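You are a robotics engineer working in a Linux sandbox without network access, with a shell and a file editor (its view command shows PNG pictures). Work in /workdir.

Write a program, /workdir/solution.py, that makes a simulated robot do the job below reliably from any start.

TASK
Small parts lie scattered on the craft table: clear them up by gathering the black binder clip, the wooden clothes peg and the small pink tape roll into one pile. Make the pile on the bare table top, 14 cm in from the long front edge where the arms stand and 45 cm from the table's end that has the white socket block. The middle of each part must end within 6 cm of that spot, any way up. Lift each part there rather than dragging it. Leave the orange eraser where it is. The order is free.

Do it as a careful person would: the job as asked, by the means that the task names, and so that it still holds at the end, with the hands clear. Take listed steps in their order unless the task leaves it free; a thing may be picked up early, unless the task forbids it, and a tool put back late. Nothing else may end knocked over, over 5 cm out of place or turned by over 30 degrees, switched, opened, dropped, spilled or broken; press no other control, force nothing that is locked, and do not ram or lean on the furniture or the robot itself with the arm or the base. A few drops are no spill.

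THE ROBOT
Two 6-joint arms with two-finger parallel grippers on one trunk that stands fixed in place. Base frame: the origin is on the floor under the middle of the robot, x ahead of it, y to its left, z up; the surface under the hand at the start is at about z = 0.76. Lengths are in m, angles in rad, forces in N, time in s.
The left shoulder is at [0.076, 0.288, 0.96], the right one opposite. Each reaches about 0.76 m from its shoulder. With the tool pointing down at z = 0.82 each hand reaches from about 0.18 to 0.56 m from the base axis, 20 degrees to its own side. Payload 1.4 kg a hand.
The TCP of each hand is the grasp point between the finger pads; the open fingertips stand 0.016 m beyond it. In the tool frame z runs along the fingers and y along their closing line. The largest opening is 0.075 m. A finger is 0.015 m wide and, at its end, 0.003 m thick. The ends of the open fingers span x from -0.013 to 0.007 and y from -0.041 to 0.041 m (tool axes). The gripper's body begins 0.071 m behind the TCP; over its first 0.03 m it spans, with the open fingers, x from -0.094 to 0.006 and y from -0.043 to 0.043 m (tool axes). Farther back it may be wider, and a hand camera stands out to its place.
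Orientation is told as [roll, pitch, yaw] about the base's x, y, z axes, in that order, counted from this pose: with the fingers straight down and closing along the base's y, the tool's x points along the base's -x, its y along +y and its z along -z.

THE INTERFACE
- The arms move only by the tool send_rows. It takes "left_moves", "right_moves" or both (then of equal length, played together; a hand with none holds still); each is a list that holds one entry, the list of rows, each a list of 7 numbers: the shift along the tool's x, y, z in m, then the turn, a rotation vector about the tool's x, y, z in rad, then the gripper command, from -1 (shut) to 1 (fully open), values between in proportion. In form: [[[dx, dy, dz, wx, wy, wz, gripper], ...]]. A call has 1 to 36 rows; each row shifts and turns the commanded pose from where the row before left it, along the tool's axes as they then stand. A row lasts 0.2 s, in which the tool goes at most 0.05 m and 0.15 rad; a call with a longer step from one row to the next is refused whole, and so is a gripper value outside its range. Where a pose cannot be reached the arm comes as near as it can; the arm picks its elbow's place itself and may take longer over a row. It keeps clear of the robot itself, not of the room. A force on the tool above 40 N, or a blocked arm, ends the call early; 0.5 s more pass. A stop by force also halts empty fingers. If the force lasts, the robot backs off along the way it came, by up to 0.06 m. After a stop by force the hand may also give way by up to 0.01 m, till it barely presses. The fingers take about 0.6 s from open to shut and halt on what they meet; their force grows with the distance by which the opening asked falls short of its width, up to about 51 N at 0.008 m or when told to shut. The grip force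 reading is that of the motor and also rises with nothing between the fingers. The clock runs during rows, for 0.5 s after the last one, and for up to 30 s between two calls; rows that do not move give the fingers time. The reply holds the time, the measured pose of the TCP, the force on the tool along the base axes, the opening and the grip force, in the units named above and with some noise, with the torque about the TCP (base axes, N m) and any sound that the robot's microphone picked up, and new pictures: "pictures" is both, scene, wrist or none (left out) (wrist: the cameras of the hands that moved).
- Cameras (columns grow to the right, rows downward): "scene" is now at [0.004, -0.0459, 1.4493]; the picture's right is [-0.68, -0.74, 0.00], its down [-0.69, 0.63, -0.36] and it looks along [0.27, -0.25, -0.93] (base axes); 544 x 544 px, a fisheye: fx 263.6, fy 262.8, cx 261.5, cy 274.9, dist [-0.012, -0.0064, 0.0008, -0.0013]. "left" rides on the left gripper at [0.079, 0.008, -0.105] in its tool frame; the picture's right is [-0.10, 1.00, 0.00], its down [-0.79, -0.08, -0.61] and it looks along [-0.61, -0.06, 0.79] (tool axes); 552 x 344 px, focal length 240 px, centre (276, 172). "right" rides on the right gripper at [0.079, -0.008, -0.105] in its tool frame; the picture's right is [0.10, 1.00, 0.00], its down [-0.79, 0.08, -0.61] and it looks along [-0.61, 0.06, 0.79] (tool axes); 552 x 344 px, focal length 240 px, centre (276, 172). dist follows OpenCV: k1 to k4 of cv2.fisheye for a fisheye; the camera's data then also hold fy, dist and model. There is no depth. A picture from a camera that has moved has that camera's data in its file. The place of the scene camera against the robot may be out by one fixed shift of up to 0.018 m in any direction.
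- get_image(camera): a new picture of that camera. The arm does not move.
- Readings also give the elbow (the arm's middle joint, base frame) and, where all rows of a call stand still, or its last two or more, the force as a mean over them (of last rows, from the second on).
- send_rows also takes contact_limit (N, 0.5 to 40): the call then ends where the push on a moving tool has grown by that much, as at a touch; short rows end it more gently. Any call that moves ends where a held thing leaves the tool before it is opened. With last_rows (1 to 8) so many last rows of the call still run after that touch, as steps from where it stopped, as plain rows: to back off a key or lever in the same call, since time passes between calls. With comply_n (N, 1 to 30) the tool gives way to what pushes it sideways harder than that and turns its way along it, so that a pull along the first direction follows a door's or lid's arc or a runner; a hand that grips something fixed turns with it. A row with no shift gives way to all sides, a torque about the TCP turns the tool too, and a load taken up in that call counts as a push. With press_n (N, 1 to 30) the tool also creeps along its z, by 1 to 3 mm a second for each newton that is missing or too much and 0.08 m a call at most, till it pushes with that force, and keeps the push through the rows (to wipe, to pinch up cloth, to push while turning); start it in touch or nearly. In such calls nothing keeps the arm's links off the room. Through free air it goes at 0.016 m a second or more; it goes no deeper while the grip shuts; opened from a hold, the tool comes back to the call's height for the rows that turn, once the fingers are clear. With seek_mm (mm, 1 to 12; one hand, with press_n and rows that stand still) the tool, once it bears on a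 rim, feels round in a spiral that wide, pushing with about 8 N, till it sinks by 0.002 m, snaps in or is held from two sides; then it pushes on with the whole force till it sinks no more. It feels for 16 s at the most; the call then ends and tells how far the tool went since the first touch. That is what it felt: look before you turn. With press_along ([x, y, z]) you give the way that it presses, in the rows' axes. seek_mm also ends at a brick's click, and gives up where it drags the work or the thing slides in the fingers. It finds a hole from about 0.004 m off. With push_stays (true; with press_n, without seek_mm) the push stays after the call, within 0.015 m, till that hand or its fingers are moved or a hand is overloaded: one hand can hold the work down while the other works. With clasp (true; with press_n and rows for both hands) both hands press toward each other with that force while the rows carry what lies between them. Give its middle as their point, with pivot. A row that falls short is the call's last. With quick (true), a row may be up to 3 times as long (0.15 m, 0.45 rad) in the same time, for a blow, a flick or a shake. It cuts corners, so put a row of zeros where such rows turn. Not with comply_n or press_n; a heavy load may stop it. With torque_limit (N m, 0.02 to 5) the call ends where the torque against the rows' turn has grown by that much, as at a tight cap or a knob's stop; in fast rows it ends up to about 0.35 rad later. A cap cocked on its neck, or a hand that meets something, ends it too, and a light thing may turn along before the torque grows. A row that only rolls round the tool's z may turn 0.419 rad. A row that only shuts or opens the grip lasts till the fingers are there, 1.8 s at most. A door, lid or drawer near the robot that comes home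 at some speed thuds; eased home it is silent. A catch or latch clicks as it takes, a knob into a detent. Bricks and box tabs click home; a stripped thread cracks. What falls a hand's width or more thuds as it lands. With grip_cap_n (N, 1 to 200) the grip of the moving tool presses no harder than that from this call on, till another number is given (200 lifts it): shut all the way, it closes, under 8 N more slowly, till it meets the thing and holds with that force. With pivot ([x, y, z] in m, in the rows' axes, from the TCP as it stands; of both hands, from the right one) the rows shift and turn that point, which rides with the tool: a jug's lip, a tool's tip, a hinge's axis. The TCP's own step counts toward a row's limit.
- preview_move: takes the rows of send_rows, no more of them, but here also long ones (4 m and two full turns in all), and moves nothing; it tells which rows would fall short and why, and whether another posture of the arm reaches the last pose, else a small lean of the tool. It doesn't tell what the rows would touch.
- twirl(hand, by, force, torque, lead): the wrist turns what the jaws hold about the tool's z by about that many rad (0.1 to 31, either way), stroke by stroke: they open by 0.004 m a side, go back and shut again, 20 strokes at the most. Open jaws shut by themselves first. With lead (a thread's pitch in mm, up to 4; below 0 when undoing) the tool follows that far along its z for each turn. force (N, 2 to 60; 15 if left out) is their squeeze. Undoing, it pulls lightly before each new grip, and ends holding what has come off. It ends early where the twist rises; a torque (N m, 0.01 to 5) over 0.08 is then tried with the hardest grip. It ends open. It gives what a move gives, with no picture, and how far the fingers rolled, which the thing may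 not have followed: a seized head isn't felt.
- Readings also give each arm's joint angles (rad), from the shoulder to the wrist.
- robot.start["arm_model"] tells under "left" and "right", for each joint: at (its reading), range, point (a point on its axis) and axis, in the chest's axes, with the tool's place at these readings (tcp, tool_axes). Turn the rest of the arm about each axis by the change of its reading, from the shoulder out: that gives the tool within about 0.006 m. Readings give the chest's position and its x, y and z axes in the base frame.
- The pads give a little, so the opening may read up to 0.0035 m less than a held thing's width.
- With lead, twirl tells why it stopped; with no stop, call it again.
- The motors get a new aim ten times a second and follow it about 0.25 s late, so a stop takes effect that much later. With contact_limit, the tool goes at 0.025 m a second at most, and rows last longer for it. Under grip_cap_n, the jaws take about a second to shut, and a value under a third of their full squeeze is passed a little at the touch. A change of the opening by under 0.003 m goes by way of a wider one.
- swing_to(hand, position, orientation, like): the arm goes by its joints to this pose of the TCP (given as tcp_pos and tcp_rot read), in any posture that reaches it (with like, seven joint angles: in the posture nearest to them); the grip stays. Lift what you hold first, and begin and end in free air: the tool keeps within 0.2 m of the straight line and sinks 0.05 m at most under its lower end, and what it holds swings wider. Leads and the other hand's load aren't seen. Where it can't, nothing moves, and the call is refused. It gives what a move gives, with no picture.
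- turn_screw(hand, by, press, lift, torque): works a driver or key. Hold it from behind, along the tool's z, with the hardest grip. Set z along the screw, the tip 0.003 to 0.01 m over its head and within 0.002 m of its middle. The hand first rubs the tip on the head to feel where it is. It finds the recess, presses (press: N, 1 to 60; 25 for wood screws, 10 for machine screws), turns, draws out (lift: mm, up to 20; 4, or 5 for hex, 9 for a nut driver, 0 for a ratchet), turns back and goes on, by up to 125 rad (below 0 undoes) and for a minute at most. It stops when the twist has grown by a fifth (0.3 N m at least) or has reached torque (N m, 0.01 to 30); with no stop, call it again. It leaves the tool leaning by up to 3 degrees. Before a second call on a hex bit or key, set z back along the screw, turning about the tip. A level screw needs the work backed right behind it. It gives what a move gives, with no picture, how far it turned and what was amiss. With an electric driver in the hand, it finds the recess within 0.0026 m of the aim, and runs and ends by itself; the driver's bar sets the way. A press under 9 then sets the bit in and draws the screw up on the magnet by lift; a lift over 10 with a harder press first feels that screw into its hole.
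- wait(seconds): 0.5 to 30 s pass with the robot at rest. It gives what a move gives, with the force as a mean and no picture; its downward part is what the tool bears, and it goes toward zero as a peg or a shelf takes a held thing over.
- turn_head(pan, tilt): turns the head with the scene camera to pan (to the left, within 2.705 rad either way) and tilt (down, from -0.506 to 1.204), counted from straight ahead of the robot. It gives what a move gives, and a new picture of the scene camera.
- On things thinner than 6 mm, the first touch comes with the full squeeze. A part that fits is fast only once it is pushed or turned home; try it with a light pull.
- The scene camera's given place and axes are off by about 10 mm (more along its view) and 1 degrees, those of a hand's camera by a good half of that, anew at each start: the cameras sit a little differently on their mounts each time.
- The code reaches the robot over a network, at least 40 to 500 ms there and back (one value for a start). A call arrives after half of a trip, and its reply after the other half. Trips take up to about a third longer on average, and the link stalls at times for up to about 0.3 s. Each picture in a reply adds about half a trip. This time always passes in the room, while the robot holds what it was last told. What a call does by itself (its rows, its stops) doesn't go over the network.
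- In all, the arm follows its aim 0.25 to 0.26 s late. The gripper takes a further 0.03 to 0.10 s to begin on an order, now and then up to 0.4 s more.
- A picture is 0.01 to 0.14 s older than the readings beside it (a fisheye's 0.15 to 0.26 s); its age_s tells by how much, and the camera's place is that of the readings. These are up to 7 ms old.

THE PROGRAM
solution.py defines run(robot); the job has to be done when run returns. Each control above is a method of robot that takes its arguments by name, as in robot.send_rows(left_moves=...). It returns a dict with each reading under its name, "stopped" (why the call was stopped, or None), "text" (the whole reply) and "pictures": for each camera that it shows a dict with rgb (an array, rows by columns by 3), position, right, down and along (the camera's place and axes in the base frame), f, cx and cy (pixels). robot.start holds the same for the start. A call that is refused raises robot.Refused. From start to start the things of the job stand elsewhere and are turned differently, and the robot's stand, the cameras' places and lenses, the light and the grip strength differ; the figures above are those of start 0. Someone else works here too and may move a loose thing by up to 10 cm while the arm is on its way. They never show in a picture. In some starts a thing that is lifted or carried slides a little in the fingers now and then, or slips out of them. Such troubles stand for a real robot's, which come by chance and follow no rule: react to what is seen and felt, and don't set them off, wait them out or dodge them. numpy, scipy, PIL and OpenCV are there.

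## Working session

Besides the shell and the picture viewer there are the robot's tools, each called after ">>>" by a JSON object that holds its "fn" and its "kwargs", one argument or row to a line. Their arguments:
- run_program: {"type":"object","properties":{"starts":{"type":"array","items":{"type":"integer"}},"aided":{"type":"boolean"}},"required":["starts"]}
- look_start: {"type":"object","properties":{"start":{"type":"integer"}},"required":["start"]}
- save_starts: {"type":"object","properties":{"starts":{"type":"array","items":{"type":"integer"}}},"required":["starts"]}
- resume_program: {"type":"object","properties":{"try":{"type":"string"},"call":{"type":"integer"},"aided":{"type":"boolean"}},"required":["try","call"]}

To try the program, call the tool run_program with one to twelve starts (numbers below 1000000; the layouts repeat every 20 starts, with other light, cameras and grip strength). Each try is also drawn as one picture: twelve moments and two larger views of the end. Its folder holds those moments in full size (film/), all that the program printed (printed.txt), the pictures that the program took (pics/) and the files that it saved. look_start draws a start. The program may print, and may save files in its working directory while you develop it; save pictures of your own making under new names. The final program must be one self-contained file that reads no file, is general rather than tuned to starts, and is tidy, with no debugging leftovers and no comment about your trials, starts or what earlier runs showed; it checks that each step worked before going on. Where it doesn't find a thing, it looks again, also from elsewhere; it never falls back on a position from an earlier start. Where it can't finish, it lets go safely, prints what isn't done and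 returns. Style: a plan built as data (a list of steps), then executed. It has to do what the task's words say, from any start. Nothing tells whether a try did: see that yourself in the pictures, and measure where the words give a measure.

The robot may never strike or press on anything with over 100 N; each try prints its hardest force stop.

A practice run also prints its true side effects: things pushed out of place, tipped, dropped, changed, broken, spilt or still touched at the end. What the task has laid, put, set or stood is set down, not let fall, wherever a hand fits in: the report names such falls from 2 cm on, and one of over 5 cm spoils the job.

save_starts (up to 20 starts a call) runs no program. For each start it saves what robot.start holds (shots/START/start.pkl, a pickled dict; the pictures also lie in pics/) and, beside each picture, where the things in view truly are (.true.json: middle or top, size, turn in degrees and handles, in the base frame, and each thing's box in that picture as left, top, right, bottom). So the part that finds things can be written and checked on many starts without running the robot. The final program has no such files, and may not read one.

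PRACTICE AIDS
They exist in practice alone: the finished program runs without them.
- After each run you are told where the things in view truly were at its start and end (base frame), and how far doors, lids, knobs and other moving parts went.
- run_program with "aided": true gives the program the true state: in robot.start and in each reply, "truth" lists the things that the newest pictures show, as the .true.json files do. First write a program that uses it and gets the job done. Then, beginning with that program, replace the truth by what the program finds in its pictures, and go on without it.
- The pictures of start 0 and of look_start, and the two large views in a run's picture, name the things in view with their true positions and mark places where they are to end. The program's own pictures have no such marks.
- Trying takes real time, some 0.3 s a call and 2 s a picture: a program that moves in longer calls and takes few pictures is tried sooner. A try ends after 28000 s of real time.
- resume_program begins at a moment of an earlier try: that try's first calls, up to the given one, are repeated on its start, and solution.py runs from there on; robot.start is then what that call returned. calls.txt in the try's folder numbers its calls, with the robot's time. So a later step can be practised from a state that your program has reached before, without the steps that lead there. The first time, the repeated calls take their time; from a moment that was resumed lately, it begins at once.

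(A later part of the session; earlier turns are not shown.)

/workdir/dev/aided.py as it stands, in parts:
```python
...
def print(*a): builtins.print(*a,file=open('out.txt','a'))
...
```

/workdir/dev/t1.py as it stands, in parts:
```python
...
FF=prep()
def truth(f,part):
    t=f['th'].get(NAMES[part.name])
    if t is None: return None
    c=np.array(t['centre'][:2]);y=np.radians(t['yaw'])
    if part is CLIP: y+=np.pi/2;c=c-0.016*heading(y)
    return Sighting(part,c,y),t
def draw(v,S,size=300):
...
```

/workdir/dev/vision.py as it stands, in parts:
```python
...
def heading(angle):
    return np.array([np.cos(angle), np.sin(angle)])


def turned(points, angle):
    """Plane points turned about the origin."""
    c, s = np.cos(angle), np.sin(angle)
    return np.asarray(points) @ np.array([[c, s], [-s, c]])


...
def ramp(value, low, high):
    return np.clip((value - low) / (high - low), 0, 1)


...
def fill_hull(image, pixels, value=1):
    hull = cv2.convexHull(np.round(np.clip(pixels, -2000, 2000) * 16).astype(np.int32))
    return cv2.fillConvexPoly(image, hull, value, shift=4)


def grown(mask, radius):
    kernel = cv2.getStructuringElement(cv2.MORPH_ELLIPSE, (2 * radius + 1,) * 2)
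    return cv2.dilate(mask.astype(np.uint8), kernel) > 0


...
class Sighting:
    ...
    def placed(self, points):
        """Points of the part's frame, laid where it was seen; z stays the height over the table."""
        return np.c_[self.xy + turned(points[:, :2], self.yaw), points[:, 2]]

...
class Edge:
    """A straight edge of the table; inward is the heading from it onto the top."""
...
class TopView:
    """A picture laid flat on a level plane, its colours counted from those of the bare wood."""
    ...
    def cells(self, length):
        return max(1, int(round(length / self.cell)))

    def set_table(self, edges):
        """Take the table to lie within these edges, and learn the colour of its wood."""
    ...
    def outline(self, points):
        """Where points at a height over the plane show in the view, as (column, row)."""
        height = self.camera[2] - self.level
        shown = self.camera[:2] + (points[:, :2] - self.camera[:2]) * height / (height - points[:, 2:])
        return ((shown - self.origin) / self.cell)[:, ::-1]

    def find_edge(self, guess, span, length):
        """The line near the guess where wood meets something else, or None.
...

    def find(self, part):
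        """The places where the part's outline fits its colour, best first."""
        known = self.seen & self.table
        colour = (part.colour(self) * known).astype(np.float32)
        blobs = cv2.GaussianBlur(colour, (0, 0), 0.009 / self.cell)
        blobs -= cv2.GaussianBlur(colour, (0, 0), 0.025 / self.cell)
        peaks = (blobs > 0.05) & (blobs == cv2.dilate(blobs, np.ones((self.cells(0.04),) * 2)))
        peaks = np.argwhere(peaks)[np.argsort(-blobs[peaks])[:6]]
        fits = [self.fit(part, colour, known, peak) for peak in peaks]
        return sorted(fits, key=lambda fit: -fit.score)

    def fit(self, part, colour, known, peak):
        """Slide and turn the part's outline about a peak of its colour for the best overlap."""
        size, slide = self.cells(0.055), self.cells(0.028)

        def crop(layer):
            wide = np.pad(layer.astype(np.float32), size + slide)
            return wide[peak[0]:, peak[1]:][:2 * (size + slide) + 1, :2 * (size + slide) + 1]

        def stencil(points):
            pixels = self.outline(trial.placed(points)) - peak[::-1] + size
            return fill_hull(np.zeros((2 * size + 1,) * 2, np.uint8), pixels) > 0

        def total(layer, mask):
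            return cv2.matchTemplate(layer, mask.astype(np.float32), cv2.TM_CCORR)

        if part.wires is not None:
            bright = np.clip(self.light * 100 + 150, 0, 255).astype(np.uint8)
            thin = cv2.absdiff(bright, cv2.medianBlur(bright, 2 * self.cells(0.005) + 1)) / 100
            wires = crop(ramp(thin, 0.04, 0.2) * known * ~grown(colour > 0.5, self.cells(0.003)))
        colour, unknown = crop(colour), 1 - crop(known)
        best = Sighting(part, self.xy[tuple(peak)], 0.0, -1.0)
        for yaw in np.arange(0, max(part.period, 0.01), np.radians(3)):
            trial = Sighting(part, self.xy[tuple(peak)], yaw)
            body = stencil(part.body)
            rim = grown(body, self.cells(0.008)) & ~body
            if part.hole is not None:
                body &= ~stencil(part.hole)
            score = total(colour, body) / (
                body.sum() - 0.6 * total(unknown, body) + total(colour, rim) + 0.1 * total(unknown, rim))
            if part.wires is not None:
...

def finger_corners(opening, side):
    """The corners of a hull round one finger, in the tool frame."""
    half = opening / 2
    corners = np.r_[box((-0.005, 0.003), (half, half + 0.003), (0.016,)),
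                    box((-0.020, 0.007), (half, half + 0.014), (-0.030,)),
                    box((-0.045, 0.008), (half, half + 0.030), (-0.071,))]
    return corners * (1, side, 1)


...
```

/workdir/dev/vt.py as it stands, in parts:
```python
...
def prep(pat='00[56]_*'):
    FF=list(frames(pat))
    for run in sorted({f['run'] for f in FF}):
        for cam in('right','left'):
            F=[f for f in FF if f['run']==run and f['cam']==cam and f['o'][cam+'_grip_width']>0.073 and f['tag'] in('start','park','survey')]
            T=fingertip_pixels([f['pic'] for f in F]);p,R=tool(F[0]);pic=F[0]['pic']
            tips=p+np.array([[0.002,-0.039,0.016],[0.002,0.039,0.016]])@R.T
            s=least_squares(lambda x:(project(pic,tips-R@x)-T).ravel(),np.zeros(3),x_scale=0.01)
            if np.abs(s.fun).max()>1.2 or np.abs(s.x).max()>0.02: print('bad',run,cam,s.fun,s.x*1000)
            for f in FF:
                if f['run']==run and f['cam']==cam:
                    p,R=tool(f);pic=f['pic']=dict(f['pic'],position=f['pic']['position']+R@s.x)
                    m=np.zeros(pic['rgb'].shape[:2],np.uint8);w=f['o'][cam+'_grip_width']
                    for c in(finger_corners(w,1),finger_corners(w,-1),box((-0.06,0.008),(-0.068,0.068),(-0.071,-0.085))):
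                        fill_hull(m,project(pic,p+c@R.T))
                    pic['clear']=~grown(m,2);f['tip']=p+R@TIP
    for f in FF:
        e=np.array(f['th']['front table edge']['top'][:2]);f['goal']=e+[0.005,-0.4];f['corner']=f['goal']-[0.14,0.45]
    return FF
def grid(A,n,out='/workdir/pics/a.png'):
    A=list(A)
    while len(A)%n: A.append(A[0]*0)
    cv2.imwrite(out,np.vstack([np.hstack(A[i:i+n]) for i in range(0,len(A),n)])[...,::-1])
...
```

View /workdir/pics/a.png

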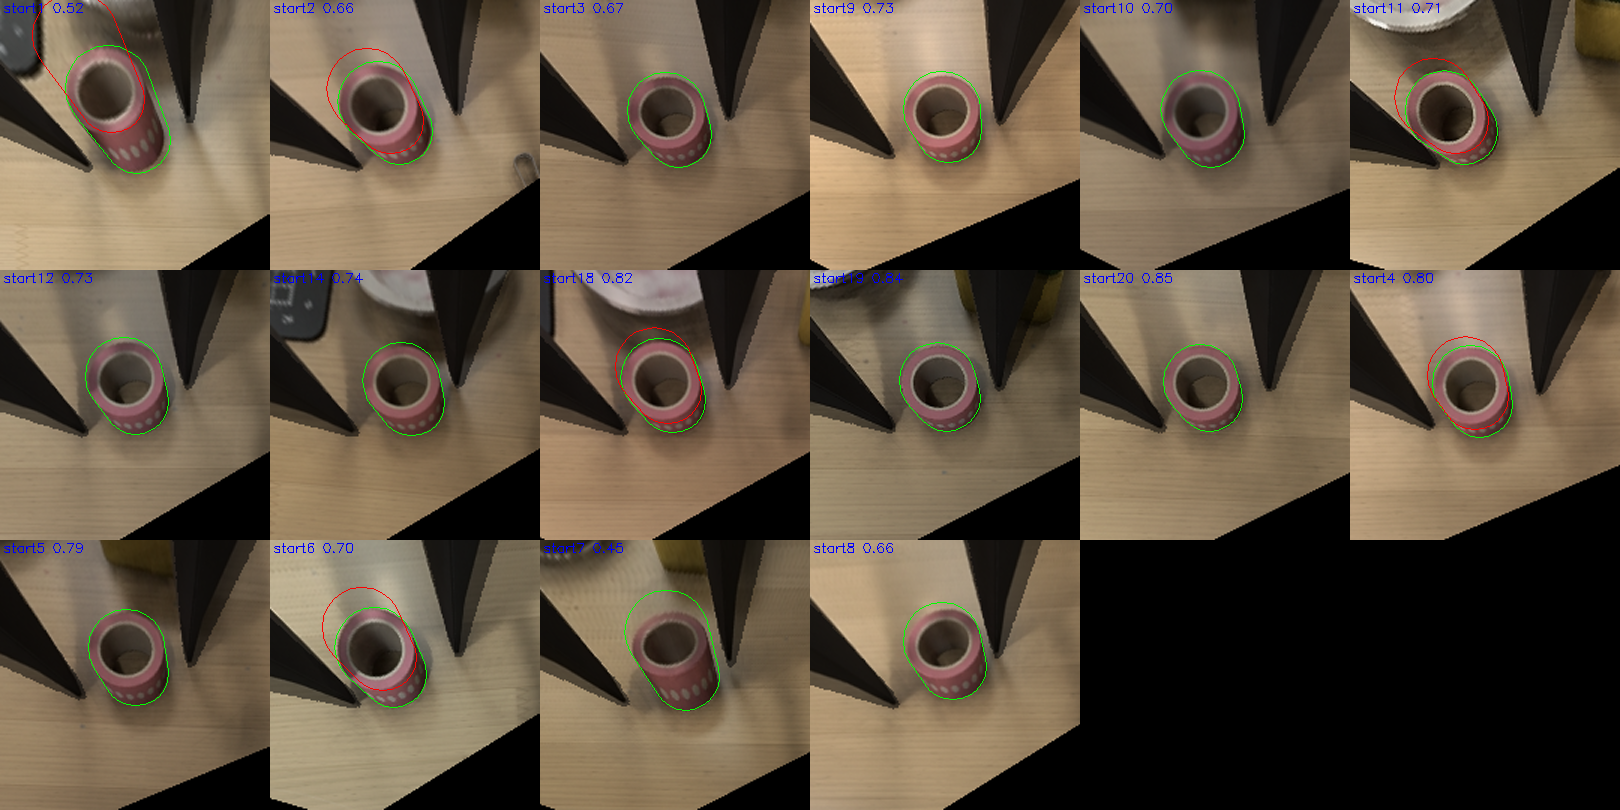

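```bash
cd /workdir/dev; python3 - <<'EOF'
s=open('vision.py').read()
a=s.index('    def find(self, part):');b=s.index('def finger_corners')
s=s[:a]+'''    def find(self, part):
        """The places where the part's outline fits its colour, best first."""
        known = self.seen & self.table
        colour = (part.colour(self) * known).astype(np.float32)
        bright = np.clip(self.light * 100 + 150, 0, 255).astype(np.uint8)
        thin = cv2.absdiff(bright, cv2.medianBlur(bright, 2 * self.cells(0.005) + 1)) / 100
        lines = ramp(thin, 0.04, 0.2) * known * ~grown(colour > 0.5, self.cells(0.003))
        layers = np.dstack([colour, known, lines]).astype(np.float32)
        blobs = cv2.GaussianBlur(colour, (0, 0), 0.009 / self.cell)
        blobs -= cv2.GaussianBlur(colour, (0, 0), 0.025 / self.cell)
        peaks = (blobs > 0.05) & (blobs == cv2.dilate(blobs, np.ones((self.cells(0.04),) * 2)))
        found = []
        for xy in self.xy[peaks][np.argsort(-blobs[peaks])[:8]]:
            fit = self.fit(part, layers, xy, np.arange(0, max(part.period, 0.1), np.radians(15)), 0.03)
            if fit.score > 0.1:
                turns = np.radians(np.arange(-10, 11, 2)) if part.period else np.zeros(1)
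                found.append(self.fit(part, layers, fit.xy, fit.yaw + turns, 0.012))
        return sorted(found, key=lambda fit: -fit.score)

    def fit(self, part, layers, xy, yaws, slide):
        """Slide and turn the part's outline about a place for the best overlap with its colour."""
        size, slide = self.cells(0.06), self.cells(slide)
        centre = np.round((self.outline(np.array([[*xy, 0.006]]))[0])).astype(int)
        shift = np.array([[1, 0, size + slide - centre[0]], [0, 1, size + slide - centre[1]]], float)
        colour, known, lines = cv2.split(cv2.warpAffine(layers, shift, (2 * (size + slide) + 1,) * 2))

        def stencil(points):
            pixels = self.outline(Sighting(part, xy, yaw).placed(points)) - centre + size
            return fill_hull(np.zeros((2 * size + 1,) * 2, np.uint8), pixels) > 0

        def total(layer, mask):
            return cv2.matchTemplate(layer, mask.astype(np.float32), cv2.TM_CCORR)

        best = Sighting(part, xy, 0.0, 0.0)
        for yaw in yaws:
            body = stencil(part.body)
            rim = grown(body, self.cells(0.008)) & ~body
            if part.hole is not None:
                body &= ~stencil(part.hole)
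            score = total(colour, body) / (0.4 * body.sum() + 0.6 * total(known, body)
                                           + total(colour, rim) + 0.1 * total(1 - known, rim))
            if part.wires is not None:
                handle = stencil(part.wires)
                score *= 0.85 + 0.5 * total(lines, handle) / max(handle.sum(), 1)
            at = np.array(np.unravel_index(score.argmax(), score.shape))
            if score.max() > best.score:
                best = Sighting(part, xy + (at - slide) * self.cell, yaw, float(score.max()))
        return best


'''+s[b:]
open('vision.py','w').write(s)
EOF
python3 t1.py touch tape; cp ../pics/a.png ../pics/b.png;python3 t1.py touch clip; cp ../pics/a.png ../pics/c.png; python3 t1.py touch peg; python3 -c "
import cv2,numpy as np
cv2.imwrite('../pics/a.png',np.vstack([cv2.imread('../pics/%s.png'%k) for k in 'ca']))"
```

```text
bad 006_start5 left [ 0.1  1.2 -0.1 -1.2] [ 3.2  1.4 -2.9]
005_start1 15 z 0.768 rel [-4.5  2.2] d [-3.2  2.6] yaw 0 [0.55, 0.31] 0.04s
005_start2 15 z 0.764 rel [1.5 2.6] d [-0.1  3.6] yaw 0 [0.64, 0.61] 0.04s
005_start3 15 z 0.761 rel [-3. -2.] d [-2.7 -2.9] yaw -0 [0.64] 0.03s
005_start9 15 z 0.760 rel [ 1.  -3.5] d [ 2.2 -2.7] yaw -0 [0.68] 0.03s
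006_start10 15 z 0.762 rel [-1.6  1.5] d [-0.8  1.9] yaw -0 [0.66] 0.02s
006_start11 15 z 0.767 rel [ 6.9 11. ] d [ 5.2 15.3] yaw 0 [0.72, 0.7] 0.03s
006_start12 15 z 0.760 rel [-0.8 -1.8] d [ 0.7 -1.4] yaw 0 [0.69] 0.02s
006_start14 15 z 0.760 rel [-2.1 -4.5] d [-1. -3.] yaw -0 [0.7] 0.02s
006_start18 15 z 0.762 rel [ 0.9 -0.4] d [2.4 0.6] yaw 0 [0.79, 0.77] 0.03s
006_start19 15 z 0.760 rel [ 1.7 -3.9] d [ 1.8 -2.2] yaw 0 [0.79] 0.02s
006_start20 15 z 0.759 rel [3.9 1.7] d [1.9 3.3] yaw -0 [0.81] 0.02s
006_start4 17 z 0.761 rel [-0.1  3.2] d [0.1 3. ] yaw 0 [0.75, 0.73] 0.03s
006_start5 15 z 0.762 rel [-0.3 -1. ] d [-0.1 -0.2] yaw 0 [0.75] 0.02s
006_start6 15 z 0.764 rel [1.7 5.8] d [1.1 5.8] yaw -0 [0.67, 0.63] 0.03s
006_start7 15 z 0.755 rel [-4.3 -5.9] d [ 0.3 -5.8] yaw 0 [0.44] 0.02s
006_start8 15 z 0.757 rel [ 1.8 -7.6] d [ 4.3 -6.5] yaw 0 [0.64] 0.02s
bad 006_start5 left [ 0.1  1.2 -0.1 -1.2] [ 3.2  1.4 -2.9]
005_start1 26 z 0.761 rel [9.8 1.7] d [ 8.2 -4.6] yaw 2 [0.74] 0.22s
005_start2 27 z 0.761 rel [1.6 3.8] d [1.  4.9] yaw 10 [0.73, 0.13] 0.43s
005_start3 26 z 0.760 rel [ 6.4 -0.3] d [ 4.1 -2.9] yaw -1 [0.83, 0.13, 0.11] 0.67s
005_start9 26 z 0.760 rel [5.  0.8] d [ 2.8 -0.7] yaw -1 [0.89, 0.14] 0.39s
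006_start10 26 z 0.760 rel [ 0.3 -1. ] d [ 2.  -0.1] yaw -174 [0.64, 0.25, 0.24] 0.60s
006_start11 26 z 0.761 rel [4.6 1.9] d [ 3.5 -0.4] yaw -2 [0.83, 0.21] 0.39s
006_start12 26 z 0.760 rel [ 4.4 -2.4] d [ 4.2 -0.5] yaw 1 [0.79, 0.15] 0.54s
006_start14 26 z 0.760 rel [ 4.4 -3.6] d [ 3.6 -4.1] yaw -5 [0.92] 0.35s
006_start18 26 z 0.759 rel [5.8 0.9] d [3.3 3.2] yaw 1 [0.86, 0.19] 0.39s
006_start19 26 z 0.759 rel [3.8 1.7] d [-0.2  1.8] yaw -1 [0.67, 0.13] 0.40s
006_start20 26 z 0.758 rel [8.6 0.2] d [ 4.9 -4.6] yaw -4 [0.81, 0.14] 0.40s
006_start4 28 z 0.758 rel [6.7 0.4] d [ 2.3 -4.6] yaw -2 [0.84, 0.11] 0.42s
006_start4 36 z 0.761 rel [4.9 1.2] d [ 2.3 -3. ] yaw 0 [0.79, 0.14] 0.49s
006_start5 26 z 0.759 rel [ 4.  -0.3] d [3.9 0.7] yaw -2 [0.86] 0.21s
006_start6 26 z 0.761 rel [6.7 0.6] d [ 5.9 -3. ] yaw 2 [0.81, 0.17] 0.41s
006_start7 26 z 0.757 rel [ 4.  -4.6] d [ 2.3 -5.4] yaw 4 [0.67] 0.21s
006_start8 26 z 0.760 rel [ 2.9 -1.4] d [ 3.2 -0.8] yaw -1 [0.81] 0.21s
bad 006_start5 left [ 0.1  1.2 -0.1 -1.2] [ 3.2  1.4 -2.9]
005_start1 39 z 0.761 rel [ 1.2 -1.6] d [ 2.5 -1.2] yaw 2 [0.67, 0.67, 0.2] 0.58s
005_start2 40 z 0.759 rel [ 2.2 -0.6] d [1.6 0.2] yaw -1 [0.47] 0.17s
005_start3 39 z 0.761 rel [22.4  0.1] d [ -7.7 -19.3] yaw -1 [0.48] 0.17s
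005_start9 41 z 0.761 rel [-0.   2.2] d [2.  0.5] yaw -4 [0.54, 0.54, 0.13] 0.46s
006_start10 39 z 0.762 rel [ 9.  -0.1] d [ 0.9 -7.2] yaw 0 [0.61, 0.61] 0.28s
006_start11 39 z 0.757 rel [-1.3  0.6] d [-2.6 -2.1] yaw -2 [0.63] 0.11s
006_start12 39 z 0.760 rel [ 6.2 -4.4] d [-2.1 -5.8] yaw 1 [0.64, 0.64, 0.38] 0.32s
006_start14 39 z 0.759 rel [ 1.7 -1. ] d [-0.8 -0.3] yaw -3 [0.63, 0.23] 0.21s
006_start18 39 z 0.759 rel [ 5.8 -4. ] d [ 1.7 -5.3] yaw -1 [0.69] 0.11s
006_start19 39 z 0.759 rel [10.  -0.6] d [ 0.8 -8.6] yaw -3 [0.55] 0.12s
006_start20 42 z 0.758 rel [ 3.8 -1.6] d [ 3.2 -0.4] yaw 4 [0.69, 0.68, 0.28] 0.34s
006_start4 49 z 0.761 rel [-0.6 -2.1] d [ 1.3 -1.1] yaw 0 [0.6, 0.23] 0.22s
006_start5 41 z 0.761 rel [ 5.5 -3.4] d [ 2.9 -2.1] yaw 0 [0.55, 0.55] 0.21s
006_start6 39 z 0.759 rel [4.6 2.8] d [0.2 4.1] yaw -1 [0.62] 0.17s
006_start7 39 z 0.759 rel [-3.5  1. ] d [-0.8  0.9] yaw -2 [0.45, 0.23] 0.22s
006_start8 39 z 0.759 rel [ 3.1 -0.3] d [ 2.7 -1.6] yaw -2 [0.54] 0.11s
```

View /workdir/pics/a.png

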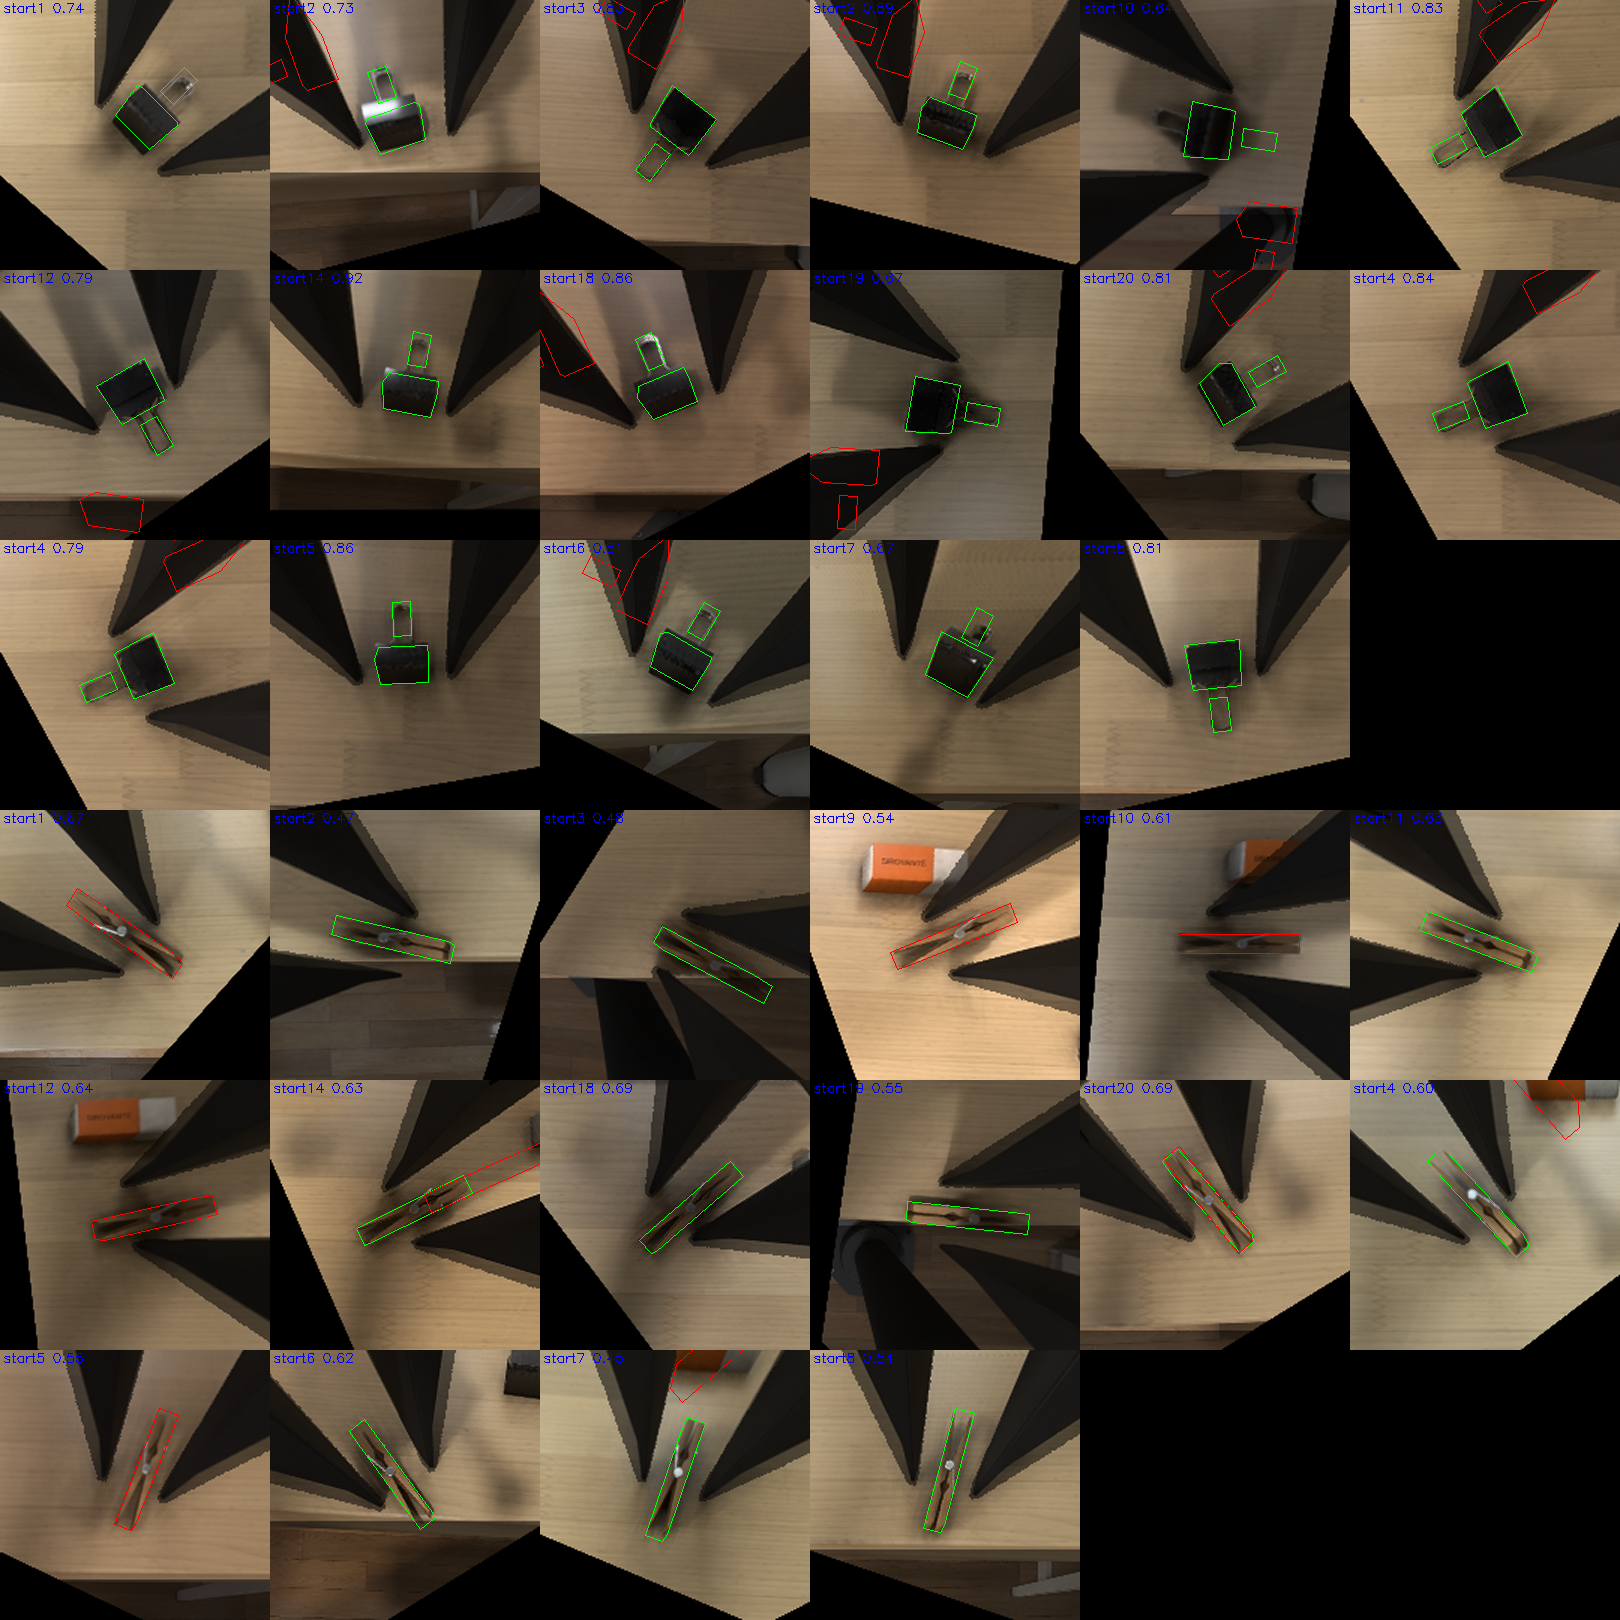

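```bash
cd /workdir/dev; cat > t2.py <<'EOF'
from t1 import *
A=[];E=[]
for f in FF:
    if f['tag']=='scene' and f['i']==3:
        t0=time.time()
        v=TopView(f['pic'],(0.45,-0.15),(0.3,0.55),0.002,edges=[Edge(np.array([0.42,0]),0),Edge(np.array([0,-0.3]),np.pi/2)]);v.pic=f['pic']
        fr=v.find_edge(Edge(np.array([0.33,0.0]),0),0.12,(-0.35,0.35));s1=v.edge_score
        en=v.find_edge(Edge(fr.xy+turned([0.0,-0.45],fr.inward),fr.inward+np.pi/2),0.15,(-0.25,-0.01));s2=v.edge_score
        n=np.array([heading(fr.inward),heading(en.inward)]);c=np.linalg.solve(n,[n[0]@fr.xy,n[1]@en.xy])
        v.set_table([fr,en])
        out=[];SS=[]
        for part in PARTS:
            S=v.find(part);T,t=truth(f,part)
            SS+=[(s,(0,255,0) if j==0 else (255,0,0)) for j,s in enumerate(S[:1])]
            rel=turned(S[0].xy-c,-fr.inward)-(T.xy-f['corner']) if S else np.zeros(2)
            out+=[rel*1000,[round(s.score,2) for s in S[:3]]]
        print(f['run'],'%.2f %.2f'%(s1,s2),np.degrees([fr.inward,en.inward-np.pi/2]),(c-f['corner'])*1000,*out,'%.1f'%(time.time()-t0))
        v.table[:]=True
        im=draw(v,SS,300)[::-1,::-1].copy()
        for e in(fr,en):
            p=v.outline(np.array([[*(e.xy+k*heading(e.inward+np.pi/2)),0] for k in(-1,1)]));cv2.line(im,*[tuple(q.round().astype(int)) for q in p],(0,0,255),1)
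        A.append(im[::-1,::-1])
grid(A[:15],3)
EOF
python3 t2.py
```

```text
bad 006_start5 left [ 0.1  1.2 -0.1 -1.2] [ 3.2  1.4 -2.9]
005_start1 0.59 0.66 [0. 0.] [  4.  -10.5] [21.   9.5] [0.48] [20.9  4.8] [0.63, 0.56, 0.53] [ 237.  -262.5] [0.8, 0.49, 0.42] 1.4
005_start2 0.56 0.67 [-1. -1.] [-22.7  13.8] [6.5 3.5] [0.45, 0.17] [291.8 448.9] [0.6, 0.59, 0.55] [ 282.7 -366.7] [0.8, 0.52, 0.4] 1.6
005_start3 0.55 0.64 [-0.5 -0.5] [16.  -6.7] [14.1  1.2] [0.43] [14.8  0.9] [0.59, 0.55, 0.55] [ 287.5 -221.6] [0.77, 0.46, 0.37] 1.2
005_start9 0.70 0.65 [0.  0.5] [-6.  23.5] [ 1.  -8.5] [0.43] [284. 513.] [0.63, 0.56, 0.53] [ 184.  -271.5] [0.76, 0.67, 0.67] 1.2
006_start10 0.65 0.67 [0.5 1. ] [-4.2 15.4] [13.7  2.8] [0.51] [299.7 538. ] [0.55, 0.55, 0.55] [ 139.8 -321.1] [0.72, 0.49, 0.49] 1.4
006_start11 0.61 0.69 [ 0.  -0.5] [26.   1.5] [  3.  -10.5] [0.44, 0.22] [214.  538.4] [0.62, 0.61, 0.61] [ 160.  -444.5] [0.76, 0.54, 0.54] 1.4
006_start12 0.57 0.73 [ 0. -1.] [  2.  -14.5] [ 3.  -4.5] [0.46] [337.  363.7] [0.66, 0.59, 0.59] [ 143.  -287.5] [0.77, 0.63, 0.63] 1.3
006_start14 0.54 0.68 [ 0.5 -0.5] [-5.6 -3. ] [ 3.2 -1.1] [0.43, 0.18] [364.8 418.8] [0.7, 0.62, 0.51] [ 137.1 -422.5] [0.78, 0.75, 0.75] 1.6
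006_start18 0.59 0.63 [0. 0.] [-2.  19.5] [ -6.  -18.5] [0.47, 0.22] [333.8 390.5] [0.64, 0.57, 0.57] [  87.  -419.5] [0.74, 0.7, 0.7] 1.6
006_start19 0.56 0.75 [1.5 1. ] [ 40.1 -12.9] [15.6  0.7] [0.44] [287.5 568.4] [0.67, 0.58, 0.57] [ 297.5 -253.9] [0.7, 0.37, 0.37] 1.5
006_start20 0.53 0.73 [0. 0.] [ 2.  25.5] [ 5.  -0.5] [0.49, 0.24] [ 1.9 -2.8] [0.63, 0.59, 0.54] [ 272.  -381.5] [0.76, 0.34, 0.29] 1.1
006_start4 0.71 0.74 [-1.  -0.5] [9.3 3.3] [ 2.7 -6.3] [0.42] [ 2.9 -4.1] [0.59, 0.54, 0.52] [ 163.7 -363.2] [0.79, 0.46, 0.42] 1.0
006_start5 0.56 0.69 [-1. -1.] [ 6.  -8.7] [7.9 0.6] [0.4] [ 3.6 -1.5] [0.59, 0.53, 0.53] [ 229.  -357.1] [0.79, 0.79, 0.51] 1.2
006_start6 0.71 0.71 [-1.  -0.5] [  6.8 -14.7] [11.3  1.8] [0.45] [10.9 -0.9] [0.58, 0.56, 0.55] [ 278.2 -234. ] [0.78, 0.39, 0.23] 1.1
006_start7 0.61 0.75 [-0.5 -1. ] [14.5  2.9] [ 8.  -0.2] [0.45] [ 5.1 -1.7] [0.6, 0.52, 0.5] [ 182.  -325.3] [0.8, 0.56, 0.56] 0.9
006_start8 0.61 0.70 [1. 0.] [37.5 22.1] [ 5.6 -0.5] [0.47] [ 6.5 -2.5] [0.61, 0.58, 0.52] [ 257.5 -309.3] [0.77, 0.77, 0.44] 1.1
```

View /workdir/pics/a.png

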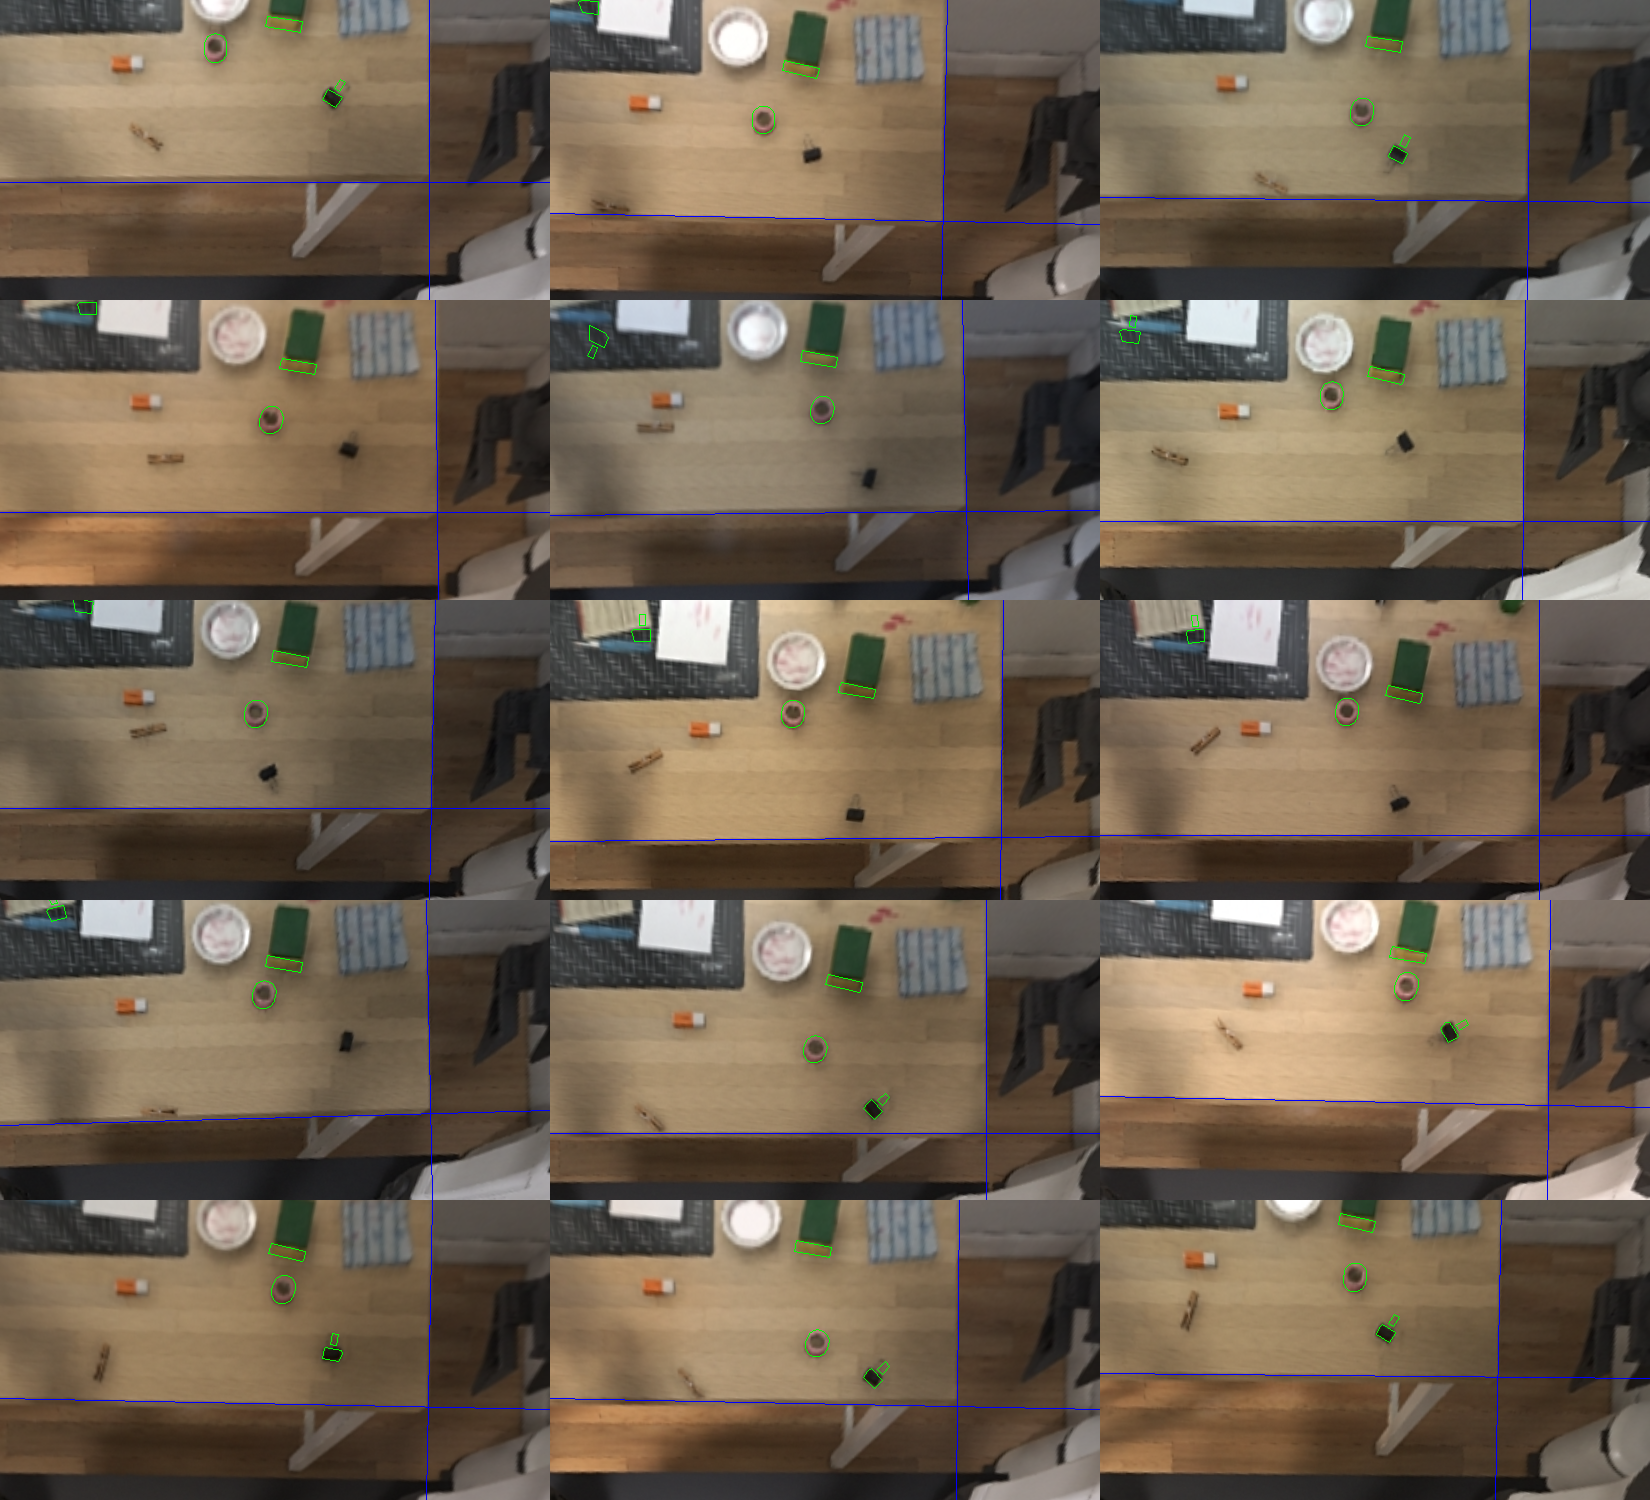

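```bash
cd /workdir/dev; cat > t3.py <<'EOF'
from t1 import *
np.set_printoptions(precision=2)
A=[]
for f in FF:
    if f['tag']=='scene' and f['i']==3 and f['run'] in('005_start1','006_start19','006_start12','006_start4') or f['tag']=='survey' and f['run'] in('006_start19','006_start12') and f['o'][f['cam']+'_grip_width']>0.07:
        v=TopView(f['pic'],(0.5,-0.0),(0.22,0.38),0.002,edges=[Edge(f['corner'],0),Edge(f['corner'],np.pi/2)]);v.pic=f['pic']
        im=draw(v,[],220)
        g=lambda a:np.repeat(np.clip(a*255,0,255).astype(np.uint8)[::-1,::-1,None],3,2)
        A+=[im,g((0.5+v.red*1.5)*v.seen),g((0.5+v.yellow*1.5)*v.seen),g(tan(v)*v.seen)]
grid(A,4)
EOF
python3 t3.py
```

```text
bad 006_start5 left [ 0.1  1.2 -0.1 -1.2] [ 3.2  1.4 -2.9]
```

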